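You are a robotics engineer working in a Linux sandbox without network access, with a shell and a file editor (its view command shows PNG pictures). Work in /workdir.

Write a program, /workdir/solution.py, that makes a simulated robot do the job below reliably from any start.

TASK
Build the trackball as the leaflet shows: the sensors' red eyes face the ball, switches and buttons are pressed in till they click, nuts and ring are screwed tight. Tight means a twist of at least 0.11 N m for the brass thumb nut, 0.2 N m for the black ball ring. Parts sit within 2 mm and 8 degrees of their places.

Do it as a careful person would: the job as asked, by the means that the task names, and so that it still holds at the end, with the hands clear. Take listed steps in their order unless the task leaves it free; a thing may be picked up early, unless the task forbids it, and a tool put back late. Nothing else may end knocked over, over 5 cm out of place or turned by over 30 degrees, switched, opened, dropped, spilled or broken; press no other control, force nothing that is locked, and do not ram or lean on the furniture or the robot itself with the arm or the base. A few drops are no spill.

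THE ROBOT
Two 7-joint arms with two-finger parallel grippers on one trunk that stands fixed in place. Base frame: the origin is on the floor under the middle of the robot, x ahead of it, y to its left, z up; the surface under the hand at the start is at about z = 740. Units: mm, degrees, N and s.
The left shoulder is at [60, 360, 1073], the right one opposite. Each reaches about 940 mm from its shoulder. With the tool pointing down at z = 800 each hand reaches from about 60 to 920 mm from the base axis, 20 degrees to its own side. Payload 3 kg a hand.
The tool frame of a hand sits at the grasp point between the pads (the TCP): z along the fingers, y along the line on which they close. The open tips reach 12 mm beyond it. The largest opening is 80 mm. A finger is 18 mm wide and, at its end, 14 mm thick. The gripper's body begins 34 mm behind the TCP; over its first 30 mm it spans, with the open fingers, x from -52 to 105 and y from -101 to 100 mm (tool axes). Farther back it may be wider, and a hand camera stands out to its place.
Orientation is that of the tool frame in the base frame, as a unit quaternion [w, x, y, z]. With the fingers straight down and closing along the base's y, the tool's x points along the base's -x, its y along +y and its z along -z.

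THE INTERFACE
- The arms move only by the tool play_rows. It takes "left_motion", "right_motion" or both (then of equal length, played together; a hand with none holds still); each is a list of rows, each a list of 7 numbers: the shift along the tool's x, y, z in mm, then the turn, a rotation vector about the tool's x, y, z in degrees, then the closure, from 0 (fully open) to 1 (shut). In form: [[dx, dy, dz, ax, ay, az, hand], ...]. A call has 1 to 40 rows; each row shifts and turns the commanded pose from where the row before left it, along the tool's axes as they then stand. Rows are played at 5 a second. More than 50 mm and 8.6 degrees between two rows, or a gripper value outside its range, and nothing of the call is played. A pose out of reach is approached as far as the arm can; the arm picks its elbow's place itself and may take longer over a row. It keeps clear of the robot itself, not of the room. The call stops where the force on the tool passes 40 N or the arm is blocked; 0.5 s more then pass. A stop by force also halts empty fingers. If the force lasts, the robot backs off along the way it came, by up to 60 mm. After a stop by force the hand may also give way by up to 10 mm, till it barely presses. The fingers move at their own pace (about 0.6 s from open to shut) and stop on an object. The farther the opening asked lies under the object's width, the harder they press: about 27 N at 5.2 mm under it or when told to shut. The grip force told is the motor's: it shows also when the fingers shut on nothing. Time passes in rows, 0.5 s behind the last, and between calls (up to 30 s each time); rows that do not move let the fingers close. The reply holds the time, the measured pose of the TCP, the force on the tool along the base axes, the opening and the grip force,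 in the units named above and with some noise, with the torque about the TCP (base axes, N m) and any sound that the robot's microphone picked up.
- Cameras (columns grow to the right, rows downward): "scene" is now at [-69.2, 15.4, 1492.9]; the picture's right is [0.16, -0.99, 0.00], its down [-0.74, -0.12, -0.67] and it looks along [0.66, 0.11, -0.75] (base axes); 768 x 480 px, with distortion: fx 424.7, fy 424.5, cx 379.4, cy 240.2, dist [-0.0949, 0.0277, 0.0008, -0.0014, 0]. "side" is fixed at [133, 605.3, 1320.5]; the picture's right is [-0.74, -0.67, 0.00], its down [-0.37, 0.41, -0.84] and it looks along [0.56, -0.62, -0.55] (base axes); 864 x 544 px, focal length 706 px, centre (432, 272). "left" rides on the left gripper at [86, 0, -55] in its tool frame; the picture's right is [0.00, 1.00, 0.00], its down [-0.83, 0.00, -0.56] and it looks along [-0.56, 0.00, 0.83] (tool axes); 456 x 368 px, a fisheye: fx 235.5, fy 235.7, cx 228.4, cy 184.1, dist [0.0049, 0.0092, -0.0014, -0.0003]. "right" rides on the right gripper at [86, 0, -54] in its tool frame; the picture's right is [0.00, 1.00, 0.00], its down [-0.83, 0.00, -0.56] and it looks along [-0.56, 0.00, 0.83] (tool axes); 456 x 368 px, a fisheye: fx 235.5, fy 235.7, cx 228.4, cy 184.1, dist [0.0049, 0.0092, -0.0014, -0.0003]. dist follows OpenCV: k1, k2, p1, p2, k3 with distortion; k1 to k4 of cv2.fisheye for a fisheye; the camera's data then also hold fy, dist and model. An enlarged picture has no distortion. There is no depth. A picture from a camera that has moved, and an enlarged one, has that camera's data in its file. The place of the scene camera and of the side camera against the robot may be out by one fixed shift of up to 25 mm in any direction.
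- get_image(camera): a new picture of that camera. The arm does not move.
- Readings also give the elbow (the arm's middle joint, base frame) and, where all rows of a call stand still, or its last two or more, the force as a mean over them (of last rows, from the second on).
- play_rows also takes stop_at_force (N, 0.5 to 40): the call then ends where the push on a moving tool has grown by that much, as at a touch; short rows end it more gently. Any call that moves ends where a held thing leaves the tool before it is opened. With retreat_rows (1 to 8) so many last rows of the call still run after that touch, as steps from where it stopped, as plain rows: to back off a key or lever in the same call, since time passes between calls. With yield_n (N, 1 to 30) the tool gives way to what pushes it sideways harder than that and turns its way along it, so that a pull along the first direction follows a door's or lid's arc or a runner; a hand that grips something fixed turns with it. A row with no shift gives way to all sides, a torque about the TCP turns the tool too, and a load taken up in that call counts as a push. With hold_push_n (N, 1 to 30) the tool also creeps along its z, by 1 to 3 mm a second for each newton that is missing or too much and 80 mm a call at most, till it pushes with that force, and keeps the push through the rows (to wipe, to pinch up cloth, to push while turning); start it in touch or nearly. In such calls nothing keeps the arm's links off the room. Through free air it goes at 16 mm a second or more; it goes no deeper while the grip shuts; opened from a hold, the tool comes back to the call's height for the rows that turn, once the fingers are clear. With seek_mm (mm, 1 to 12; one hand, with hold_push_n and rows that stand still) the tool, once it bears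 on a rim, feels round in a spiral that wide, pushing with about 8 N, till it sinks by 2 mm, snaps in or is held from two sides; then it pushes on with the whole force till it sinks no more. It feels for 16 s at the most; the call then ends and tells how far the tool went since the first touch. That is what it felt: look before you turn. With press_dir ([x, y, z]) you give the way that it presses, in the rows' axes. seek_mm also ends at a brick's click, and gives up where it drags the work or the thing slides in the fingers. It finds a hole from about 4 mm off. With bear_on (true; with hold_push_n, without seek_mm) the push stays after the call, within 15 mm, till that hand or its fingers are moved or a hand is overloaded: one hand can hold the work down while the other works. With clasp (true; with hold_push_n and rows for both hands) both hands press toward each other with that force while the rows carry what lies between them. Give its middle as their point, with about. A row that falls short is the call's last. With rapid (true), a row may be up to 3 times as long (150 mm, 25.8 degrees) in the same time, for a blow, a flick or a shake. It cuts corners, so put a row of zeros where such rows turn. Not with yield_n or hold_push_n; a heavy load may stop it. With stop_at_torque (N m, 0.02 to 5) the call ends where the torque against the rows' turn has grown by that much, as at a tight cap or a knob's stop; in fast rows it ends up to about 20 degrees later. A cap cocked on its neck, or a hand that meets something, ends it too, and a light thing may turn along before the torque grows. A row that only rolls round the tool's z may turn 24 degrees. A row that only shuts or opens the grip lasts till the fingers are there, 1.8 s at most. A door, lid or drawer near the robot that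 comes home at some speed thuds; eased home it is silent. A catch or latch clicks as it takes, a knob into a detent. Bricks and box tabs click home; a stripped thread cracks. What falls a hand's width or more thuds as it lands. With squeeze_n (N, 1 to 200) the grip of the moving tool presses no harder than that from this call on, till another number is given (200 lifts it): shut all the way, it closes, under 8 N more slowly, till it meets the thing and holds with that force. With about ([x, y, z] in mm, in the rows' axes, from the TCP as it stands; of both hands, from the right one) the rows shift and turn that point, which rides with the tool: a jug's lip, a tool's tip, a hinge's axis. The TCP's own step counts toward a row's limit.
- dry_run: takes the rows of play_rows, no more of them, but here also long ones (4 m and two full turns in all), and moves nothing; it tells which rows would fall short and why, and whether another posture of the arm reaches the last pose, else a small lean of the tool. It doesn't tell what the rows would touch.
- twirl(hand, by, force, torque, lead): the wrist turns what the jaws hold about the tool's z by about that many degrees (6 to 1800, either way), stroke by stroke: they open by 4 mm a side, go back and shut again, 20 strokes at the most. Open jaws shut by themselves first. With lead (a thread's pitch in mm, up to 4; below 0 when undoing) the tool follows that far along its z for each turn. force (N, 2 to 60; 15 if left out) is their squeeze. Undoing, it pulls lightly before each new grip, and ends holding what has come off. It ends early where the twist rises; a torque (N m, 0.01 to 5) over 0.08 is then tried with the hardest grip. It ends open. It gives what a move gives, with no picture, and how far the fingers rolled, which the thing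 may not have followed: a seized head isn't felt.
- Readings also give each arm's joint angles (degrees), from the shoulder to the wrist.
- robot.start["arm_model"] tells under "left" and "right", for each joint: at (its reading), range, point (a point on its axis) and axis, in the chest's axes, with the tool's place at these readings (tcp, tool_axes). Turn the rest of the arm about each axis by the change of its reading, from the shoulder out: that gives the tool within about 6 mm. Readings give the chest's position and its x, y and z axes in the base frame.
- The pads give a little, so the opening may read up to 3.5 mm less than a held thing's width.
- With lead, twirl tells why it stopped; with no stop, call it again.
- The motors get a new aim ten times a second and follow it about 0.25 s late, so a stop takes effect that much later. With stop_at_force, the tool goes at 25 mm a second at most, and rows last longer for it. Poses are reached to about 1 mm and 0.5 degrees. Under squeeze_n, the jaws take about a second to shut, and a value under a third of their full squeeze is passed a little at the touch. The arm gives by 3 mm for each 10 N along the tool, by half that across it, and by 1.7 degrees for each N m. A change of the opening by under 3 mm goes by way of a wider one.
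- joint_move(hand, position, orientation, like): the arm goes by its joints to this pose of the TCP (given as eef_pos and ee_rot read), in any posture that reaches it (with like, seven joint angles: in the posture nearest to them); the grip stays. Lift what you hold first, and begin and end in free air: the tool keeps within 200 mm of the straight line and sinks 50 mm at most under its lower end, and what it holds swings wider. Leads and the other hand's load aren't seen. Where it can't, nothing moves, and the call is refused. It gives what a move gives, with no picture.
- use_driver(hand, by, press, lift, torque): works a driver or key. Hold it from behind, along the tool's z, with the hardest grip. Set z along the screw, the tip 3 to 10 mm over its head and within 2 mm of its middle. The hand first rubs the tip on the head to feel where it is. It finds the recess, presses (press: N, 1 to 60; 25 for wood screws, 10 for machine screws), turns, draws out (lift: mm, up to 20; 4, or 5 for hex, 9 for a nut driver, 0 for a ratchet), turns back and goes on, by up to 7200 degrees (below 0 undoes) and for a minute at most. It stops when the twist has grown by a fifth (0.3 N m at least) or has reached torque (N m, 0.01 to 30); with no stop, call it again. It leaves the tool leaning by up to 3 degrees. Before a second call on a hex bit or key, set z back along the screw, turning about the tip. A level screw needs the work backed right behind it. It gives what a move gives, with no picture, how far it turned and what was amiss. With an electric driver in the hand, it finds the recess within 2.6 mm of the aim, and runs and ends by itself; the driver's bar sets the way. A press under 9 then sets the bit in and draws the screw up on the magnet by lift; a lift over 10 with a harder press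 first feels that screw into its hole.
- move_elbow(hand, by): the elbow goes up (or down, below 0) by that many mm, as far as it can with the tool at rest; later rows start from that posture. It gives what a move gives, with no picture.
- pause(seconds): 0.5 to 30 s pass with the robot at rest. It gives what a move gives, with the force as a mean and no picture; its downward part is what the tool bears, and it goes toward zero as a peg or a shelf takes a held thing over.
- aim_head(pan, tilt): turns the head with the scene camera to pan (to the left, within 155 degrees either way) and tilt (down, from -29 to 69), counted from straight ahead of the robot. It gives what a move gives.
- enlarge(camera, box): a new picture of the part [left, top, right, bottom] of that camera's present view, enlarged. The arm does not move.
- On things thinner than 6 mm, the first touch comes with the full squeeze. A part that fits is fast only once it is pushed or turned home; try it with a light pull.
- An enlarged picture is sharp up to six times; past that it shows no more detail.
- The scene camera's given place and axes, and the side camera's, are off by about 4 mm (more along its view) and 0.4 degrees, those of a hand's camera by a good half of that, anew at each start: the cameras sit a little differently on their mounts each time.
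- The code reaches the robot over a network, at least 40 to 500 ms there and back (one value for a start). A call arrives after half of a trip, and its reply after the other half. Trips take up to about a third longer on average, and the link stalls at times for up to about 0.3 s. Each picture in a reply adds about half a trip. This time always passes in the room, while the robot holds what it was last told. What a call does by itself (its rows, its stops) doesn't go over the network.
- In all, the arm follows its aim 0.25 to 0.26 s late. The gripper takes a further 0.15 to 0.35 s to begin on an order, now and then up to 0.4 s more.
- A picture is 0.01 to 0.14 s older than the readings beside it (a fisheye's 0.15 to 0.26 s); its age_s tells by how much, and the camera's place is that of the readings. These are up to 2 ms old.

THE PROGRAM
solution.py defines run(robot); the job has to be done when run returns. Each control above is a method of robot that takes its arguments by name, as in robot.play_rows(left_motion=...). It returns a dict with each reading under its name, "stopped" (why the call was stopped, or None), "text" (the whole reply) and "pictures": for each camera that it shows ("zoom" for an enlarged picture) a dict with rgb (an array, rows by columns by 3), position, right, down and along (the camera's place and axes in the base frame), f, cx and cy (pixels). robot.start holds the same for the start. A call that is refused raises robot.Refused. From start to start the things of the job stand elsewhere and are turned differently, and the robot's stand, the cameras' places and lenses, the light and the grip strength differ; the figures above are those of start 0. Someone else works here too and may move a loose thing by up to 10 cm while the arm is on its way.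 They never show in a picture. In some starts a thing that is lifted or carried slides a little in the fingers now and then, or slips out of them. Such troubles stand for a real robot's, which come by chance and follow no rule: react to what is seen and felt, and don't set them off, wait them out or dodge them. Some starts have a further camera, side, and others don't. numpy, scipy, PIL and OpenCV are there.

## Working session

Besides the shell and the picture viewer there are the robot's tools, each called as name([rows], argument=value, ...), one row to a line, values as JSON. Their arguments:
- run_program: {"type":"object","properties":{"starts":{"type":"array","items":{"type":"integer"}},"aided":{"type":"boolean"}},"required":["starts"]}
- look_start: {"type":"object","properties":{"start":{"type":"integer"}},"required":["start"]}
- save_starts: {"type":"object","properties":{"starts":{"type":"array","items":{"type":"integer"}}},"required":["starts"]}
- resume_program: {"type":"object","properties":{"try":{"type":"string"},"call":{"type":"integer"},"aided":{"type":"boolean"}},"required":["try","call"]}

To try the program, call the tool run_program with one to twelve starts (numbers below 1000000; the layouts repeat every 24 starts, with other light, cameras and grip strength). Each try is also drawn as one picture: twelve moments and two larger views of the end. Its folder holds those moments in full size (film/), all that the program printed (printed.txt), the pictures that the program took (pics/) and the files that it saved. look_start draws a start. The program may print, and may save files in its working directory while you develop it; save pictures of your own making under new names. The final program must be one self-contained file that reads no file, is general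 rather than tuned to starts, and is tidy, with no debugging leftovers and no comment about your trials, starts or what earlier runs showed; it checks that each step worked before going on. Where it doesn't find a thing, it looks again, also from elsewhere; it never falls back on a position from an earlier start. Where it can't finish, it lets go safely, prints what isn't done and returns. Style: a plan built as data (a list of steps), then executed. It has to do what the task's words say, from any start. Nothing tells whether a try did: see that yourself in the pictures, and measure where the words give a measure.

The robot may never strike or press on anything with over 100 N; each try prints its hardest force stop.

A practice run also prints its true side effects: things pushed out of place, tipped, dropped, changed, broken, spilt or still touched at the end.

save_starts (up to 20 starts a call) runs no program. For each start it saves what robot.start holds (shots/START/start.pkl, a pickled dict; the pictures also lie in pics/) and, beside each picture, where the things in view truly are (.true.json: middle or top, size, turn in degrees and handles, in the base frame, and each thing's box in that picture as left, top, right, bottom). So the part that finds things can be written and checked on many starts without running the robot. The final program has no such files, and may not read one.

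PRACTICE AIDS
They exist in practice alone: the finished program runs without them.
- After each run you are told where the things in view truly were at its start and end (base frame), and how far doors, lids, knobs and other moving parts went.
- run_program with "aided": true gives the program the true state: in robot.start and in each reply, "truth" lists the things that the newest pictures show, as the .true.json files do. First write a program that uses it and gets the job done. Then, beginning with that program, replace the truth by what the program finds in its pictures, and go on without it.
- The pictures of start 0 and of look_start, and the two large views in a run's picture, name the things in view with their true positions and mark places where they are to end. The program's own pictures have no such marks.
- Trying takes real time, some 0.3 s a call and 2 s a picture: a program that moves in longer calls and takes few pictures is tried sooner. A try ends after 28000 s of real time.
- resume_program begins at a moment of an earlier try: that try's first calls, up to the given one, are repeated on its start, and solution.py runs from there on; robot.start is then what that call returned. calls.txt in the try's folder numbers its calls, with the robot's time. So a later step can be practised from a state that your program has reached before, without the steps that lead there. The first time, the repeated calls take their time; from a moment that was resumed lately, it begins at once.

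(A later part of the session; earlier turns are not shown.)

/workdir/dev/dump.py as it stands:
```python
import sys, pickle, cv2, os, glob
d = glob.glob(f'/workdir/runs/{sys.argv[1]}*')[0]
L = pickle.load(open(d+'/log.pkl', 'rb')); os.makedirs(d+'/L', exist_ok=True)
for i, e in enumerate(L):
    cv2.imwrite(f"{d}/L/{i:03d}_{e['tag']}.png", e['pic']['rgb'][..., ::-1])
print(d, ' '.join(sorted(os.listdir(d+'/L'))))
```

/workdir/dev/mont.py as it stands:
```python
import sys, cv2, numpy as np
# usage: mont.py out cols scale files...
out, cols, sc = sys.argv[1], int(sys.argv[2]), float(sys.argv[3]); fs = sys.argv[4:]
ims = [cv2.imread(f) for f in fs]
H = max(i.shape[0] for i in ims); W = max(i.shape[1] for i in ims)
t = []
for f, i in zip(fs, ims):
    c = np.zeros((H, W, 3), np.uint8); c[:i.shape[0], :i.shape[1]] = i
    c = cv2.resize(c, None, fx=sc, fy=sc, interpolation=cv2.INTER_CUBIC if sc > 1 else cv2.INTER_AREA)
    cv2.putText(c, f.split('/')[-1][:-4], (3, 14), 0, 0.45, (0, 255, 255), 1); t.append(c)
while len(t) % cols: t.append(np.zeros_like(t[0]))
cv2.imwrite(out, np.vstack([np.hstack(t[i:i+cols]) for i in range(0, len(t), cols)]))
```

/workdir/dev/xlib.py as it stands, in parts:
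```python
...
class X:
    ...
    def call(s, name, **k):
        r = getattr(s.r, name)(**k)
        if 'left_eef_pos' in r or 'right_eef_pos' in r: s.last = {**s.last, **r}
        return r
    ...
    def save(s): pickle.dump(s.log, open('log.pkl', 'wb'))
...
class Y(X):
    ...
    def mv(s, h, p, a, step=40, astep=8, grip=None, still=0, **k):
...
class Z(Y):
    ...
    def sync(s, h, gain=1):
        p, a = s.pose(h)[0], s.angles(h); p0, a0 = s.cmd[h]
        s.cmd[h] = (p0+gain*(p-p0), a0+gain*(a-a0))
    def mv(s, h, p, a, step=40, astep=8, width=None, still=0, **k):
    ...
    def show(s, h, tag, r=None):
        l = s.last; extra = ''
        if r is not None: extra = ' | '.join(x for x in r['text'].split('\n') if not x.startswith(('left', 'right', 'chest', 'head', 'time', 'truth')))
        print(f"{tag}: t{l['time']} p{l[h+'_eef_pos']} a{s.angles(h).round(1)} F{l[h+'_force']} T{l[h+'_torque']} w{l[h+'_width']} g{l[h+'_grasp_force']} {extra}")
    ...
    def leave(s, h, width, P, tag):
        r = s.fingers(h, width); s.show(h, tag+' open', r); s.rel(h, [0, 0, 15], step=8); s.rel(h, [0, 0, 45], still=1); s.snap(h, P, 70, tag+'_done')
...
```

```bash
cd /workdir; ls; ls dev runs; cat dev/xlib.py; cat dev/e7.py
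```

```text
dev
pics
runs
shots
solution.py
start0
dev:
an4.py
an4b.py
base0.json
base1.json
dump.py
e1.py
e2.py
e3.py
e4.py
e5.py
e6.py
e7.py
fit0.py
fitbase.py
fitbase2.py
fitparts.py
grip.py
mk.sh
mont.py
o0.txt
o5.txt
perview.pkl
vt.py
xlib.py

runs:
002_start0
003_start0
004_start0
005_start0
006_start0
007_start0
008_start0
import numpy as np, cv2, pickle
from scipy.spatial.transform import Rotation as Rot
np.set_printoptions(precision=2, suppress=True, linewidth=200)
R0 = np.diag([-1.0, 1.0, -1.0])
def Rz(d): return Rot.from_euler('z', d, degrees=True).as_matrix()
def Ry(d): return Rot.from_euler('y', d, degrees=True).as_matrix()
def Rx(d): return Rot.from_euler('x', d, degrees=True).as_matrix()
def q2R(q): return Rot.from_quat([q[1], q[2], q[3], q[0]]).as_matrix()
def project(pic, P):
    P = np.atleast_2d(P) - pic['position']
    x, y, z = P @ pic['right'], P @ pic['down'], P @ pic['along']
    fy = pic.get('fy', pic['f']); m = pic.get('model')
    if m == 'fisheye':
        r = np.hypot(x, y); th = np.arctan2(r, z); k = pic['dist']
        d = th * (1 + k[0]*th**2 + k[1]*th**4 + k[2]*th**6 + k[3]*th**8) / np.maximum(r, 1e-9)
        u, v = x*d, y*d
    else:
        u, v = x/z, y/z
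        if m == 'radial':
            k1, k2, p1, p2, k3 = pic['dist']; r2 = u*u+v*v; g = 1+k1*r2+k2*r2*r2+k3*r2**3
            u, v = u*g+2*p1*u*v+p2*(r2+2*u*u), v*g+p1*(r2+2*v*v)+2*p2*u*v
    return np.stack([pic['f']*u+pic['cx'], fy*v+pic['cy']], -1)
class X:
    def __init__(s, robot):
        s.r = robot; s.last = robot.start; s.grip = {'left': 0.0, 'right': 0.0}; s.log = []
    def pose(s, h): return np.array(s.last[h+'_eef_pos'], float), q2R(s.last[h+'_ee_rot'])
    def call(s, name, **k):
        r = getattr(s.r, name)(**k)
        if 'left_eef_pos' in r or 'right_eef_pos' in r: s.last = {**s.last, **r}
        return r
    def rows(s, h, p, R, step=40, astep=8, grip=None):
        p0, Ra = s.pose(h); p = np.array(p, float)
        rv = Rot.from_matrix(Ra.T @ R).as_rotvec(degrees=True)
        n = max(1, int(np.ceil(max(np.linalg.norm(p-p0)/step, np.linalg.norm(rv)/astep))))
        g = s.grip[h] if grip is None else grip
        out = []; Rc = Ra
        for i in range(n):
            out.append([*map(float, Rc.T @ (p-p0)/n), *map(float, rv/n), g]); Rc = Rc @ Rot.from_rotvec(rv/n, degrees=True).as_matrix()
        return out
    def go(s, h, p, R, step=40, astep=8, grip=None, **k):
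        rows = s.rows(h, p, R, step, astep, grip)
        if grip is not None: s.grip[h] = grip
        for i in range(0, len(rows), 40):
            r = s.call('play_rows', **{h+'_motion': rows[i:i+40]}, **k)
            if r['stopped']: print('STOP', r['stopped']); break
        p1, R1 = s.pose(h)
        s.err = (p1-p, Rot.from_matrix(R.T@R1).as_rotvec(degrees=True))
        return r
    def img(s, cam, tag=''):
        r = s.call('get_image', camera=cam); pic = r['pictures'][cam]; s.keep(cam, pic, tag); return pic
    def keep(s, cam, pic, tag):
        s.log.append(dict(cam=cam, pic=pic, tag=tag, state={k: v for k, v in s.last.items() if k not in ('pictures', 'text', 'arm_model')}))
    def zoom(s, cam, pic, P, half, tag=''):
        u, v = project(pic, P)[0]; H, W = pic['rgb'].shape[:2]; hv = half*H/W
        u = np.clip(u, half, W-half); v = np.clip(v, hv, H-hv)
        r = s.call('enlarge', camera=cam, box=[int(u-half), int(v-hv), int(u+half), int(v+hv)])
        z = r['pictures']['zoom']; s.keep(cam, z, tag); return z
    def save(s): pickle.dump(s.log, open('log.pkl', 'wb'))
def look_pose(P, dist, yaw, pitch):
    """tool pose whose camera looks at P; pitch = lean of the tool about its y (0: fingers down; 34: camera looks straight down)"""
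    R = Rz(yaw) @ Ry(pitch) @ R0
    a = R @ np.array([-0.563, 0, 0.8265]); c = np.array(P, float) - dist*a
    return c - R @ np.array([86, 0, -54.5]), R
def ypr(yaw, pitch=0, roll=0): return Rz(yaw) @ Ry(pitch) @ Rx(roll) @ R0
def look_pos(P, dist, yaw, pitch, roll=0):
    R = ypr(yaw, pitch, roll)
    return np.array(P, float) - dist*(R @ np.array([-0.563, 0, 0.8265])) - R @ np.array([86, 0, -54.5])
class Y(X):
    def angles(s, h):
        p, R = s.pose(h); a = Rot.from_matrix(R @ R0).as_euler('ZYX', degrees=True)
        sg = 1 if h == 'left' else -1
        guess = sg*s.last[h+'_joint angles'][6] + np.degrees(np.arctan2(p[1]-sg*360, p[0]-60))
        a[0] += 360*np.round((guess-a[0])/360); return a
    def mv(s, h, p, a, step=40, astep=8, grip=None, still=0, **k):
        p0, Rc = s.pose(h); a0 = s.angles(h); p = np.array(p, float); a = np.array(list(a)+[0]*(3-len(a)), float)
        n = max(1, int(np.ceil(max(np.linalg.norm(p-p0)/step, np.linalg.norm(a-a0)/astep))))
        if grip is not None: s.grip[h] = grip
        rows = []
        for i in range(1, n+1):
            Rn = ypr(*(a0+(a-a0)*i/n))
            rows.append([*map(float, Rc.T@(p-p0)/n), *map(float, Rot.from_matrix(Rc.T@Rn).as_rotvec(degrees=True)), s.grip[h]]); Rc = Rn
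        rows += [[0]*6+[s.grip[h]]]*still
        for i in range(0, len(rows), 40):
            r = s.call('play_rows', **{h+'_motion': rows[i:i+40]}, **k)
            if r['stopped']: print('STOP', r['stopped']); break
        p1, R1 = s.pose(h)
        s.err = np.r_[p1-p, Rot.from_matrix(R1@ypr(*a).T).as_rotvec(degrees=True)]
        return r
class Z(Y):
    def __init__(s, robot):
        super().__init__(robot); s.cmd = {}
        for h in ('left', 'right'):
            s.cmd[h] = (s.pose(h)[0], s.angles(h))
            s.grip[h] = 1.0 if s.last[h+'_grasp_force'] > 3 else float(np.clip(1-s.last[h+'_width']/80, 0, 1))
    def sync(s, h, gain=1):
        p, a = s.pose(h)[0], s.angles(h); p0, a0 = s.cmd[h]
        s.cmd[h] = (p0+gain*(p-p0), a0+gain*(a-a0))
    def mv(s, h, p, a, step=40, astep=8, width=None, still=0, **k):
        p0, a0 = s.cmd[h]; Rc = ypr(*a0); p = np.array(p, float); a = np.array(list(a)+[0]*(3-len(a)), float)
        n = max(1, int(np.ceil(max(np.linalg.norm(p-p0)/step, np.linalg.norm(a-a0)/astep))))
        if width is not None: s.grip[h] = 1-width/80
        rows = []
        for i in range(1, n+1):
            Rn = ypr(*(a0+(a-a0)*i/n))
            rows.append([*map(float, Rc.T@(p-p0)/n), *map(float, Rot.from_matrix(Rc.T@Rn).as_rotvec(degrees=True)), s.grip[h]]); Rc = Rn
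        rows += [[0]*6+[s.grip[h]]]*still
        for i in range(0, len(rows), 40):
            r = s.call('play_rows', **{h+'_motion': rows[i:i+40]}, **k)
            if r['stopped']: break
        s.cmd[h] = (p, a); p1 = s.pose(h)[0]; s.err = np.r_[p1-p, s.angles(h)-a]
        s.sync(h, 1 if r['stopped'] or abs(s.err).max() > 1.2 else 0.3)
        if r['stopped']: print('   STOP', r['stopped'])
        return r
    def show(s, h, tag, r=None):
        l = s.last; extra = ''
        if r is not None: extra = ' | '.join(x for x in r['text'].split('\n') if not x.startswith(('left', 'right', 'chest', 'head', 'time', 'truth')))
        print(f"{tag}: t{l['time']} p{l[h+'_eef_pos']} a{s.angles(h).round(1)} F{l[h+'_force']} T{l[h+'_torque']} w{l[h+'_width']} g{l[h+'_grasp_force']} {extra}")
    def fingers(s, h, width, n=1, **k):
        s.grip[h] = 1-width/80; return s.call('play_rows', **{h+'_motion': [[0]*6+[s.grip[h]]]*n}, **k)
    def rel(s, h, d, **k): return s.mv(h, s.cmd[h][0]+d, s.cmd[h][1], **k)
    def snap(s, h, P, half, tag):
        p, R = s.pose(h); A = R@np.array([[0, 1, 0], [-.8265, 0, -.563], [-.563, 0, .8265]]).T
        pic = dict(position=p+R@[85.5, 0, -54.3], right=A[:, 0], down=A[:, 1], along=A[:, 2], f=235.5, cx=228.4, cy=184.1, model='fisheye', dist=[0.0049, 0.0092, -0.0014, -0.0003], rgb=np.zeros((368, 456, 1)))
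        return s.zoom(h, pic, P, half, tag)
    def pick(s, h, P, yaw, deep, width, tag, hover=50):
        P = np.array(P, float)+[0, 0, deep]
        s.mv(h, P+[0, 0, hover], [yaw], width=width, still=1); s.snap(h, P-[0, 0, deep], 60, tag+'_pre')
        s.mv(h, P+[0, 0, 15], [yaw]); r = s.mv(h, P, [yaw], step=5, stop_at_force=8); s.show(h, tag+' down', r)
        r = s.fingers(h, 0); s.show(h, tag+' shut', r)
        s.rel(h, [0, 0, 15], step=8); s.rel(h, [0, 0, 50], still=1); s.snap(h, s.pose(h)[0]-[0, 0, deep], 60, tag+'_held')
    def insert(s, h, P, yaw, deep, tag, over=2, force=8, hover=16):
        P = np.array(P, float)+[0, 0, deep]
        s.mv(h, P+[0, 0, 60], [yaw]); s.mv(h, P+[0, 0, hover], [yaw], still=1); s.snap(h, P-[0, 0, deep-hover/2], 70, tag+'_over'); print('   hover err', s.err)
        r = s.mv(h, P-[0, 0, over], [yaw], step=2, stop_at_force=force); s.show(h, f'{tag} in (aim z {P[2]:.1f})', r)
    def leave(s, h, width, P, tag):
        r = s.fingers(h, width); s.show(h, tag+' open', r); s.rel(h, [0, 0, 15], step=8); s.rel(h, [0, 0, 45], still=1); s.snap(h, P, 70, tag+'_done')
B = np.array([633.3, 20.2, 759.4])
def polar(r, a): return np.array([26+r*np.cos(np.radians(a)), r*np.sin(np.radians(a)), 0])
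def run(robot):
    x = Z(robot); h = 'right'
    top = 25.5
    for i, (P, uv) in enumerate([([593, -210, 756], (-67, 0)), ([741, -11, 756], (66, -38))]):
        x.pick(h, P, 0, 11.5, 32, f'nut{i}')
        T = B+[*uv, top+9]
        x.insert(h, T, 0, 11.5, f'nut{i}', force=5, over=0)
        if i == 0:
            for j in range(5):
                r = x.call('twirl', hand=h, by=360, force=15, torque=0.14, lead=1.0); x.show(h, 'twirl', r); x.sync(h)
                x.snap(h, T, 50, 'tw')
                if 'twist' in r['text'] and j > 1 and r['stopped']: break
        else:
            r = x.call('twirl', hand=h, by=1800, force=15, torque=0.14, lead=1.0); x.show(h, 'twirl', r); x.sync(h)
        x.grip[h] = 1-x.last[h+'_width']/80
        x.leave(h, 30, T, f'nut{i}')
    x.save()
```

resume_program(try="runs/008_start0", call=152)

```text
start 0: the program ran to its end; ended at 460 s after 43 calls; force stops 0; side effects: none; picture: runs/009_start0/film.png
truly, at the start (base frame, mm): steel roller middle [568.0, 138.0, 759.0], turned -90.0 degrees; steel roller middle [616.0, 138.0, 759.0], turned -90.0 degrees; steel roller middle [664.0, 138.0, 759.0], turned -90.0 degrees; blue sensor middle [745.0, -107.0, 757.0], turned -140.0 degrees; blue sensor middle [644.0, -209.0, 757.0], turned 175.0 degrees; grey scroll wheel middle [732.0, 138.0, 763.0], turned -90.0 degrees; trackball cover middle [603.0, -110.0, 762.0], turned 89.0 degrees; yellow ball middle [792.0, 195.0, 769.0], turned -137.0 degrees; teal click switch middle [495.0, 189.0, 749.0], turned -169.0 degrees; teal click switch middle [704.0, 339.0, 749.0], turned 129.0 degrees; brass thumb nut middle [566.0, 180.0, 756.0], turned 80.0 degrees; brass thumb nut middle [593.0, -210.0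, 756.0], turned -56.0 degrees; brass thumb nut middle [741.0, -11.0, 756.0], turned 1.0 degrees; black ball ring middle [760.0, -166.0, 752.0], turned -90.0 degrees; red button middle [397.0, 170.0, 749.0], turned -17.0 degrees; red button middle [498.0, 286.0, 749.0], turned -108.0 degrees
truly, at the end (base frame, mm): steel roller middle [649.0, 1.0, 769.0], turned -30.0 degrees; steel roller middle [648.0, 37.0, 769.0], turned -150.0 degrees; steel roller middle [679.0, 19.0, 769.0], turned -90.0 degrees; blue sensor middle [677.0, 51.0, 769.0], turned -30.0 degrees; blue sensor middle [677.0, -13.0, 769.0], turned -150.0 degrees; grey scroll wheel middle [598.0, 19.0, 776.0], turned -90.0 degrees; trackball cover middle [633.0, 18.0, 774.0], turned -90.0 degrees; yellow ball middle [792.0, 195.0, 769.0], turned -137.0 degrees; teal click switch middle [598.0, 49.0, 768.0], turned 90.0 degrees; teal click switch middle [599.0, -11.0, 769.0], turned 90.0 degrees; brass thumb nut middle [566.0, 180.0, 756.0], turned 80.0 degrees; brass thumb nut middle [565.0, 19.0, 795.0], turned -57.0 degrees; brass thumb nut middle [698.0, -19.0, 796.0], turned 93.0 degrees; black ball ring middle [760.0, -166.0, 752.0], turned -90.0 degrees; red button middle [397.0, 170.0, 749.0], turned -17.0 degrees; red button middle [498.0, 286.0, 749.0], turned -108.0 degrees
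 p[593.2, -210.3, 767.3] a[-0.   0.2 -0.2] F[-1.2, 0.5, 0.7] T[-0.03, -0.04, -0.01] w31.9 g0.0 
nut0 shut: t221.6 p[593.0, -210.5, 767.1] a[ 0.  -0.3 -0.1] F[0.3, 0.7, 0.6] T[0.03, 0.02, 0.0] w16.7 g27.0 
   hover err [ 0.6  -0.2  -0.1  -0.23  0.    0.34]
   STOP stopped in row 7 (right hand): the force on the tool changed by as much as was asked; the commanded pose now lies on the row's line, as far along as the tool got
nut0 in (aim z 805.4): t230.2 p[565.9, 19.2, 809.7] a[-0.2  0.   0.2] F[-0.4, 0.9, 0.4] T[0.0, 0.0, 0.0] w16.7 g27.1 stopped in row 7 (right hand): the force on the tool changed by as much as was asked; the commanded pose now lies on the row's line, as far along as the tool got
twirl: t258.5 p[565.4, 19.2, 809.1] a[-0.3 -0.3  0.2] F[0.5, 0.4, 0.1] T[0.01, 0.02, 0.03] w27.1 g0.1 fingers rolled: 360.0 | strokes: 4
twirl: t287.7 p[565.2, 19.1, 808.8] a[-1.  -0.1  0.3] F[0.1, -0.5, 0.3] T[-0.03, -0.01, -0.04] w27.9 g0.0 fingers rolled: 360.0 | strokes: 4
twirl: t316.7 p[565.8, 19.1, 807.8] a[-1.  -0.2  0.1] F[-0.1, 0.4, -0.1] T[0.0, 0.01, -0.01] w27.9 g0.0 fingers rolled: 360.0 | strokes: 4
twirl: t345.6 p[565.2, 18.9, 807.4] a[-2.  -0.4  0.6] F[-0.2, 0.1, 0.0] T[0.04, 0.0, -0.02] w27.9 g0.0 fingers rolled: 360.0 | strokes: 4
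twirl: t374.5 p[564.7, 18.6, 806.9] a[-2.1 -0.7  0.7] F[0.4, 0.2, -0.6] T[-0.03, -0.01, 0.01] w27.9 g0.1 fingers rolled: 360.0 | strokes: 4
nut0 open: t376.7 p[564.7, 18.6, 806.8] a[-2.1 -0.7  0.7] F[-0.9, 0.4, 0.0] T[-0.01, -0.04, -0.01] w30.0 g0.1 
nut1 down: t384.6 p[740.9, -11.2, 767.3] a[-0.1  0.2  0.1] F[0.0, 0.3, -0.5] T[0.01, -0.02, -0.01] w32.1 g0.1 
nut1 shut: t386.0 p[740.9, -11.2, 767.4] a[-0.1  0.1  0.1] F[0.1, -0.1, -0.8] T[0.0, -0.04, 0.01] w16.6 g27.5 
   hover err [ 0.   -0.9  -0.8   0.34 -0.12  0.23]
   STOP stopped in row 8 (right hand): the force on the tool changed by as much as was asked; the commanded pose now lies on the row's line, as far along as the tool got
nut1 in (aim z 805.4): t394.3 p[698.3, -18.6, 809.9] a[ 0.3 -0.1  0.1] F[1.1, 0.1, -0.4] T[-0.08, -0.01, -0.03] w16.6 g26.7 stopped in row 8 (right hand): the force on the tool changed by as much as was asked; the commanded pose now lies on the row's line, as far along as the tool got
twirl: t455.7 p[698.7, -18.2, 808.0] a[-90.5   0.5   0.6] F[0.1, 0.4, -0.6] T[-0.02, -0.02, -0.02] w27.9 g0.0 fingers rolled: 990.0 | strokes: 7
nut1 open: t457.2 p[698.7, -18.2, 808.0] a[-90.5   0.5   0.6] F[-0.8, -0.1, 0.1] T[-0.01, -0.01, 0.01] w29.9 g0.1
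```

```bash
cd /workdir; cat runs/009_start0/printed.txt | cut -c1-400; tail -45 runs/009_start0/calls.txt | cut -c1-200; python dev/dump.py 009_start0; ls runs/009_start0/L
```

```text
nut0 down: t220.2 p[593.2, -210.3, 767.3] a[-0.   0.2 -0.2] F[-1.2, 0.5, 0.7] T[-0.03, -0.04, -0.01] w31.9 g0.0 
nut0 shut: t221.6 p[593.0, -210.5, 767.1] a[ 0.  -0.3 -0.1] F[0.3, 0.7, 0.6] T[0.03, 0.02, 0.0] w16.7 g27.0 
   hover err [ 0.6  -0.2  -0.1  -0.23  0.    0.34]
   STOP stopped in row 7 (right hand): the force on the tool changed by as much as was asked; the commanded pose now lies on the row's line, as far along as the tool got
nut0 in (aim z 805.4): t230.2 p[565.9, 19.2, 809.7] a[-0.2  0.   0.2] F[-0.4, 0.9, 0.4] T[0.0, 0.0, 0.0] w16.7 g27.1 stopped in row 7 (right hand): the force on the tool changed by as much as was asked; the commanded pose now lies on the row's line, as far along as the tool got
twirl: t258.5 p[565.4, 19.2, 809.1] a[-0.3 -0.3  0.2] F[0.5, 0.4, 0.1] T[0.01, 0.02, 0.03] w27.1 g0.1 fingers rolled: 360.0 | strokes: 4
twirl: t287.7 p[565.2, 19.1, 808.8] a[-1.  -0.1  0.3] F[0.1, -0.5, 0.3] T[-0.03, -0.01, -0.04] w27.9 g0.0 fingers rolled: 360.0 | strokes: 4
twirl: t316.7 p[565.8, 19.1, 807.8] a[-1.  -0.2  0.1] F[-0.1, 0.4, -0.1] T[0.0, 0.01, -0.01] w27.9 g0.0 fingers rolled: 360.0 | strokes: 4
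twirl: t345.6 p[565.2, 18.9, 807.4] a[-2.  -0.4  0.6] F[-0.2, 0.1, 0.0] T[0.04, 0.0, -0.02] w27.9 g0.0 fingers rolled: 360.0 | strokes: 4
twirl: t374.5 p[564.7, 18.6, 806.9] a[-2.1 -0.7  0.7] F[0.4, 0.2, -0.6] T[-0.03, -0.01, 0.01] w27.9 g0.1 fingers rolled: 360.0 | strokes: 4
nut0 open: t376.7 p[564.7, 18.6, 806.8] a[-2.1 -0.7  0.7] F[-0.9, 0.4, 0.0] T[-0.01, -0.04, -0.01] w30.0 g0.1 
nut1 down: t384.6 p[740.9, -11.2, 767.3] a[-0.1  0.2  0.1] F[0.0, 0.3, -0.5] T[0.01, -0.02, -0.01] w32.1 g0.1 
nut1 shut: t386.0 p[740.9, -11.2, 767.4] a[-0.1  0.1  0.1] F[0.1, -0.1, -0.8] T[0.0, -0.04, 0.01] w16.6 g27.5 
   hover err [ 0.   -0.9  -0.8   0.34 -0.12  0.23]
   STOP stopped in row 8 (right hand): the force on the tool changed by as much as was asked; the commanded pose now lies on the row's line, as far along as the tool got
nut1 in (aim z 805.4): t394.3 p[698.3, -18.6, 809.9] a[ 0.3 -0.1  0.1] F[1.1, 0.1, -0.4] T[-0.08, -0.01, -0.03] w16.6 g26.7 stopped in row 8 (right hand): the force on the tool changed by as much as was asked; the commanded pose now lies on the row's line, as far along as the tool got
twirl: t455.7 p[698.7, -18.2, 808.0] a[-90.5   0.5   0.6] F[0.1, 0.4, -0.6] T[-0.02, -0.02, -0.02] w27.9 g0.0 fingers rolled: 990.0 | strokes: 7
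nut1 open: t457.2 p[698.7, -18.2, 808.0] a[-90.5   0.5   0.6] F[-0.8, -0.1, 0.1] T[-0.01, -0.01, 0.01] w29.9 g0.1 
151 213.7 s play_rows
152 213.9 s enlarge
153 217.4 s play_rows
154 217.6 s enlarge
155 218.7 s play_rows
156 220.2 s play_rows
157 221.6 s play_rows
158 222.7 s play_rows
159 224.0 s play_rows
160 224.2 s enlarge
161 226.3 s play_rows
162 227.6 s play_rows
163 227.9 s enlarge
164 230.2 s play_rows
165 258.5 s twirl
166 258.7 s enlarge
167 287.7 s twirl
168 287.9 s enlarge
169 316.7 s twirl
170 316.9 s enlarge
171 345.6 s twirl
172 345.8 s enlarge
173 374.5 s twirl
174 374.7 s enlarge
175 376.7 s play_rows
176 377.8 s play_rows
177 379.3 s play_rows
178 379.5 s enlarge
179 381.8 s play_rows
180 382.1 s enlarge
181 383.3 s play_rows
182 384.6 s play_rows
183 386.0 s play_rows
184 387.1 s play_rows
185 388.5 s play_rows
186 388.7 s enlarge
187 390.1 s play_rows
188 391.5 s play_rows
189 391.8 s enlarge
190 394.3 s play_rows
191 455.7 s twirl
192 457.2 s play_rows
193 458.3 s play_rows
194 459.7 s play_rows
195 459.9 s enlarge
/workdir/runs/009_start0 000_nut0_pre.png 001_nut0_held.png 002_nut0_over.png 003_tw.png 004_tw.png 005_tw.png 006_tw.png 007_tw.png 008_nut0_done.png 009_nut1_pre.png 010_nut1_held.png 011_nut1_over.png 012_nut1_done.png
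000_nut0_pre.png
001_nut0_held.png
002_nut0_over.png
003_tw.png
004_tw.png
005_tw.png
006_tw.png
007_tw.png
008_nut0_done.png
009_nut1_pre.png
010_nut1_held.png
011_nut1_over.png
012_nut1_done.png
```

```bash
cd /workdir; python dev/mont.py /tmp/m.png 4 0.8 runs/009_start0/L/*.png
```

```text
(no output)
```

View /tmp/m.png

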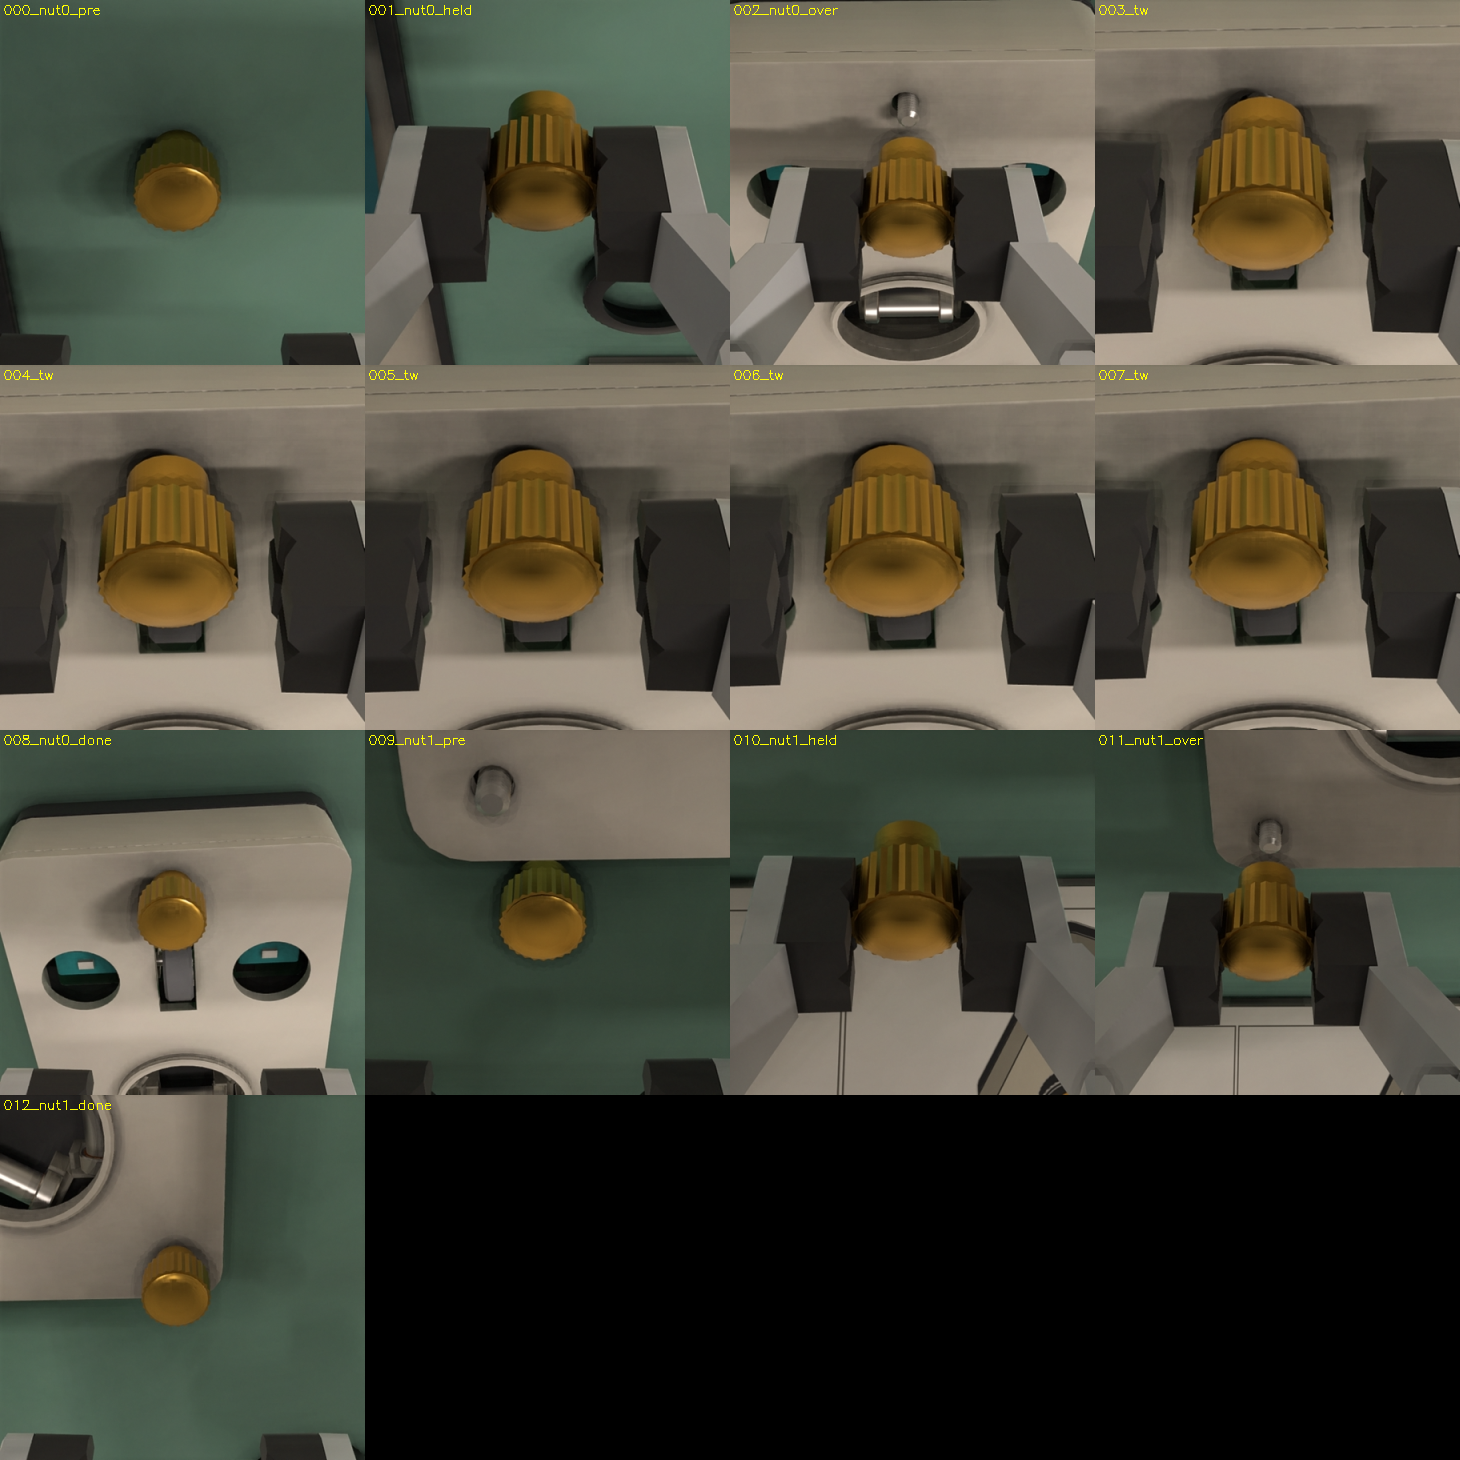

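```bash
cd /workdir; cat > dev/e8.py <<'EOF'
def full(r): print('   >>', r['stopped'], '||', ' | '.join(x for x in r['text'].split('\n') if not x.startswith(('left_', 'right_', 'chest', 'head', 'truth'))), '|| keys', [k for k in r if not k.startswith(('left_', 'right_'))])
def run(robot):
    x = Z(robot); h = 'right'
    top = 25.5
    x.grip[h] = 1-28/80
    T = B+[66, -38, top+9]
    for j in range(3):
        r = x.call('twirl', hand=h, by=1800, force=15, torque=0.14, lead=0.8); x.show(h, 'twirl', r); full(r); x.sync(h)
        if r['stopped'] or 'twist' in r['text']: break
    x.grip[h] = 1-x.last[h+'_width']/80
    x.leave(h, 30, T, 'nut1')
    T = B+[-68, -1, top+10]
    x.mv(h, T+[0, 0, 60], [0]); x.mv(h, T+[0, 0, 11.5], [0], step=10, stop_at_force=8)
    for j in range(2):
        r = x.call('twirl', hand=h, by=720, force=15, torque=0.14, lead=0.8); x.show(h, 'twirl', r); full(r); x.sync(h)
        if r['stopped'] or 'twist' in r['text']: break
    x.grip[h] = 1-x.last[h+'_width']/80
    x.leave(h, 30, T, 'nut0')
    x.save()
EOF
sh dev/mk.sh dev/e8.py; cat dev/mk.sh
```

```text
#!/bin/bash
cat /workdir/dev/xlib.py "$1" > /workdir/solution.py
```

resume_program(try="runs/009_start0", call=191)

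```text
start 0: the program ran to its end; ended at 618 s after 13 calls; force stops 0; side effects: none; picture: runs/010_start0/film.png
truly, at the start (base frame, mm): steel roller middle [568.0, 138.0, 759.0], turned -90.0 degrees; steel roller middle [616.0, 138.0, 759.0], turned -90.0 degrees; steel roller middle [664.0, 138.0, 759.0], turned -90.0 degrees; blue sensor middle [745.0, -107.0, 757.0], turned -140.0 degrees; blue sensor middle [644.0, -209.0, 757.0], turned 175.0 degrees; grey scroll wheel middle [732.0, 138.0, 763.0], turned -90.0 degrees; trackball cover middle [603.0, -110.0, 762.0], turned 89.0 degrees; yellow ball middle [792.0, 195.0, 769.0], turned -137.0 degrees; teal click switch middle [495.0, 189.0, 749.0], turned -169.0 degrees; teal click switch middle [704.0, 339.0, 749.0], turned 129.0 degrees; brass thumb nut middle [566.0, 180.0, 756.0], turned 80.0 degrees; brass thumb nut middle [593.0, -210.0, 756.0], turned -56.0 degrees; brass thumb nut middle [741.0, -11.0, 756.0], turned 1.0 degrees; black ball ring middle [760.0, -166.0, 752.0], turned -90.0 degrees; red button middle [397.0, 170.0, 749.0], turned -17.0 degrees; red button middle [498.0, 286.0, 749.0], turned -108.0 degrees
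truly, at the end (base frame, mm): steel roller middle [648.0, 0.0, 769.0], turned -29.0 degrees; steel roller middle [679.0, 18.0, 769.0], turned -89.0 degrees; blue sensor middle [677.0, -13.0, 769.0], turned -149.0 degrees; grey scroll wheel middle [598.0, 18.0, 776.0], turned -89.0 degrees; trackball cover middle [633.0, 18.0, 774.0], turned -89.0 degrees; yellow ball middle [792.0, 195.0, 769.0], turned -137.0 degrees; teal click switch middle [598.0, 48.0, 768.0], turned 90.0 degrees; teal click switch middle [599.0, -12.0, 769.0], turned 91.0 degrees; brass thumb nut middle [566.0, 180.0, 756.0], turned 80.0 degrees; brass thumb nut middle [565.0, 18.0, 794.0], turned -73.0 degrees; brass thumb nut middle [699.0, -19.0, 794.0], turned -11.0 degrees; black ball ring middle [760.0, -166.0, 752.0], turned -90.0 degrees; red button middle [397.0, 170.0, 749.0], turned -17.0 degrees; red button middle [498.0, 286.0, 749.0], turned -108.0 degrees; trackball chassis middle [632.0, 18.0, 769.0], turned -89.0 degrees; green work board middle [772.0, 20.0, 753.0], turned -90.0 degrees
twirl: t515.6 p[698.6, -19.2, 805.1] a[-91.3   0.3   0.7] F[-0.7, -0.6, 0.4] T[0.02, 0.0, 0.0] w27.0 g0.1 fingers rolled: 900.0 | strokes: 6
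   >> None || time: 515.6 | fingers rolled: 900.0 | strokes: 6 || keys ['stopped', 'text', 'time', 'chest position', 'chest axes', 'head pan, tilt', 'fingers rolled', 'strokes', 'pictures']
twirl: t558.5 p[699.1, -19.1, 804.6] a[ 4.2 -0.3 -0.1] F[-0.1, 0.4, 0.1] T[0.0, 0.01, 0.01] w27.6 g0.0 fingers rolled: 286.0 | strokes: 5 | stopped: the twist at the wrist rose to the torque asked for
   >> the twist at the wrist rose to the torque asked for || time: 558.5 | fingers rolled: 286.0 | strokes: 5 | stopped: the twist at the wrist rose to the torque asked for || keys ['stopped', 'text', 'time', 'chest position', 'chest axes', 'head pan, tilt', 'fingers rolled', 'strokes', 'pictures']
nut1 open: t560.0 p[699.1, -19.1, 804.6] a[ 4.2 -0.3 -0.1] F[0.5, -0.3, -0.7] T[-0.01, 0.0, 0.0] w29.5 g0.1 
twirl: t613.1 p[565.7, 17.4, 806.1] a[-39.4   0.3  -0.1] F[-0.6, -0.5, 0.2] T[0.0, 0.01, 0.0] w27.6 g0.1 fingers rolled: 417.0 | strokes: 6 | stopped: the twist at the wrist rose to the torque asked for
   >> the twist at the wrist rose to the torque asked for || time: 613.1 | fingers rolled: 417.0 | strokes: 6 | stopped: the twist at the wrist rose to the torque asked for || keys ['stopped', 'text', 'time', 'chest position', 'chest axes', 'head pan, tilt', 'fingers rolled', 'strokes', 'pictures']
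nut0 open: t614.6 p[565.7, 17.4, 806.1] a[-39.4   0.3  -0.1] F[0.7, 0.6, 0.1] T[0.04, -0.02, 0.01] w29.7 g0.1
```

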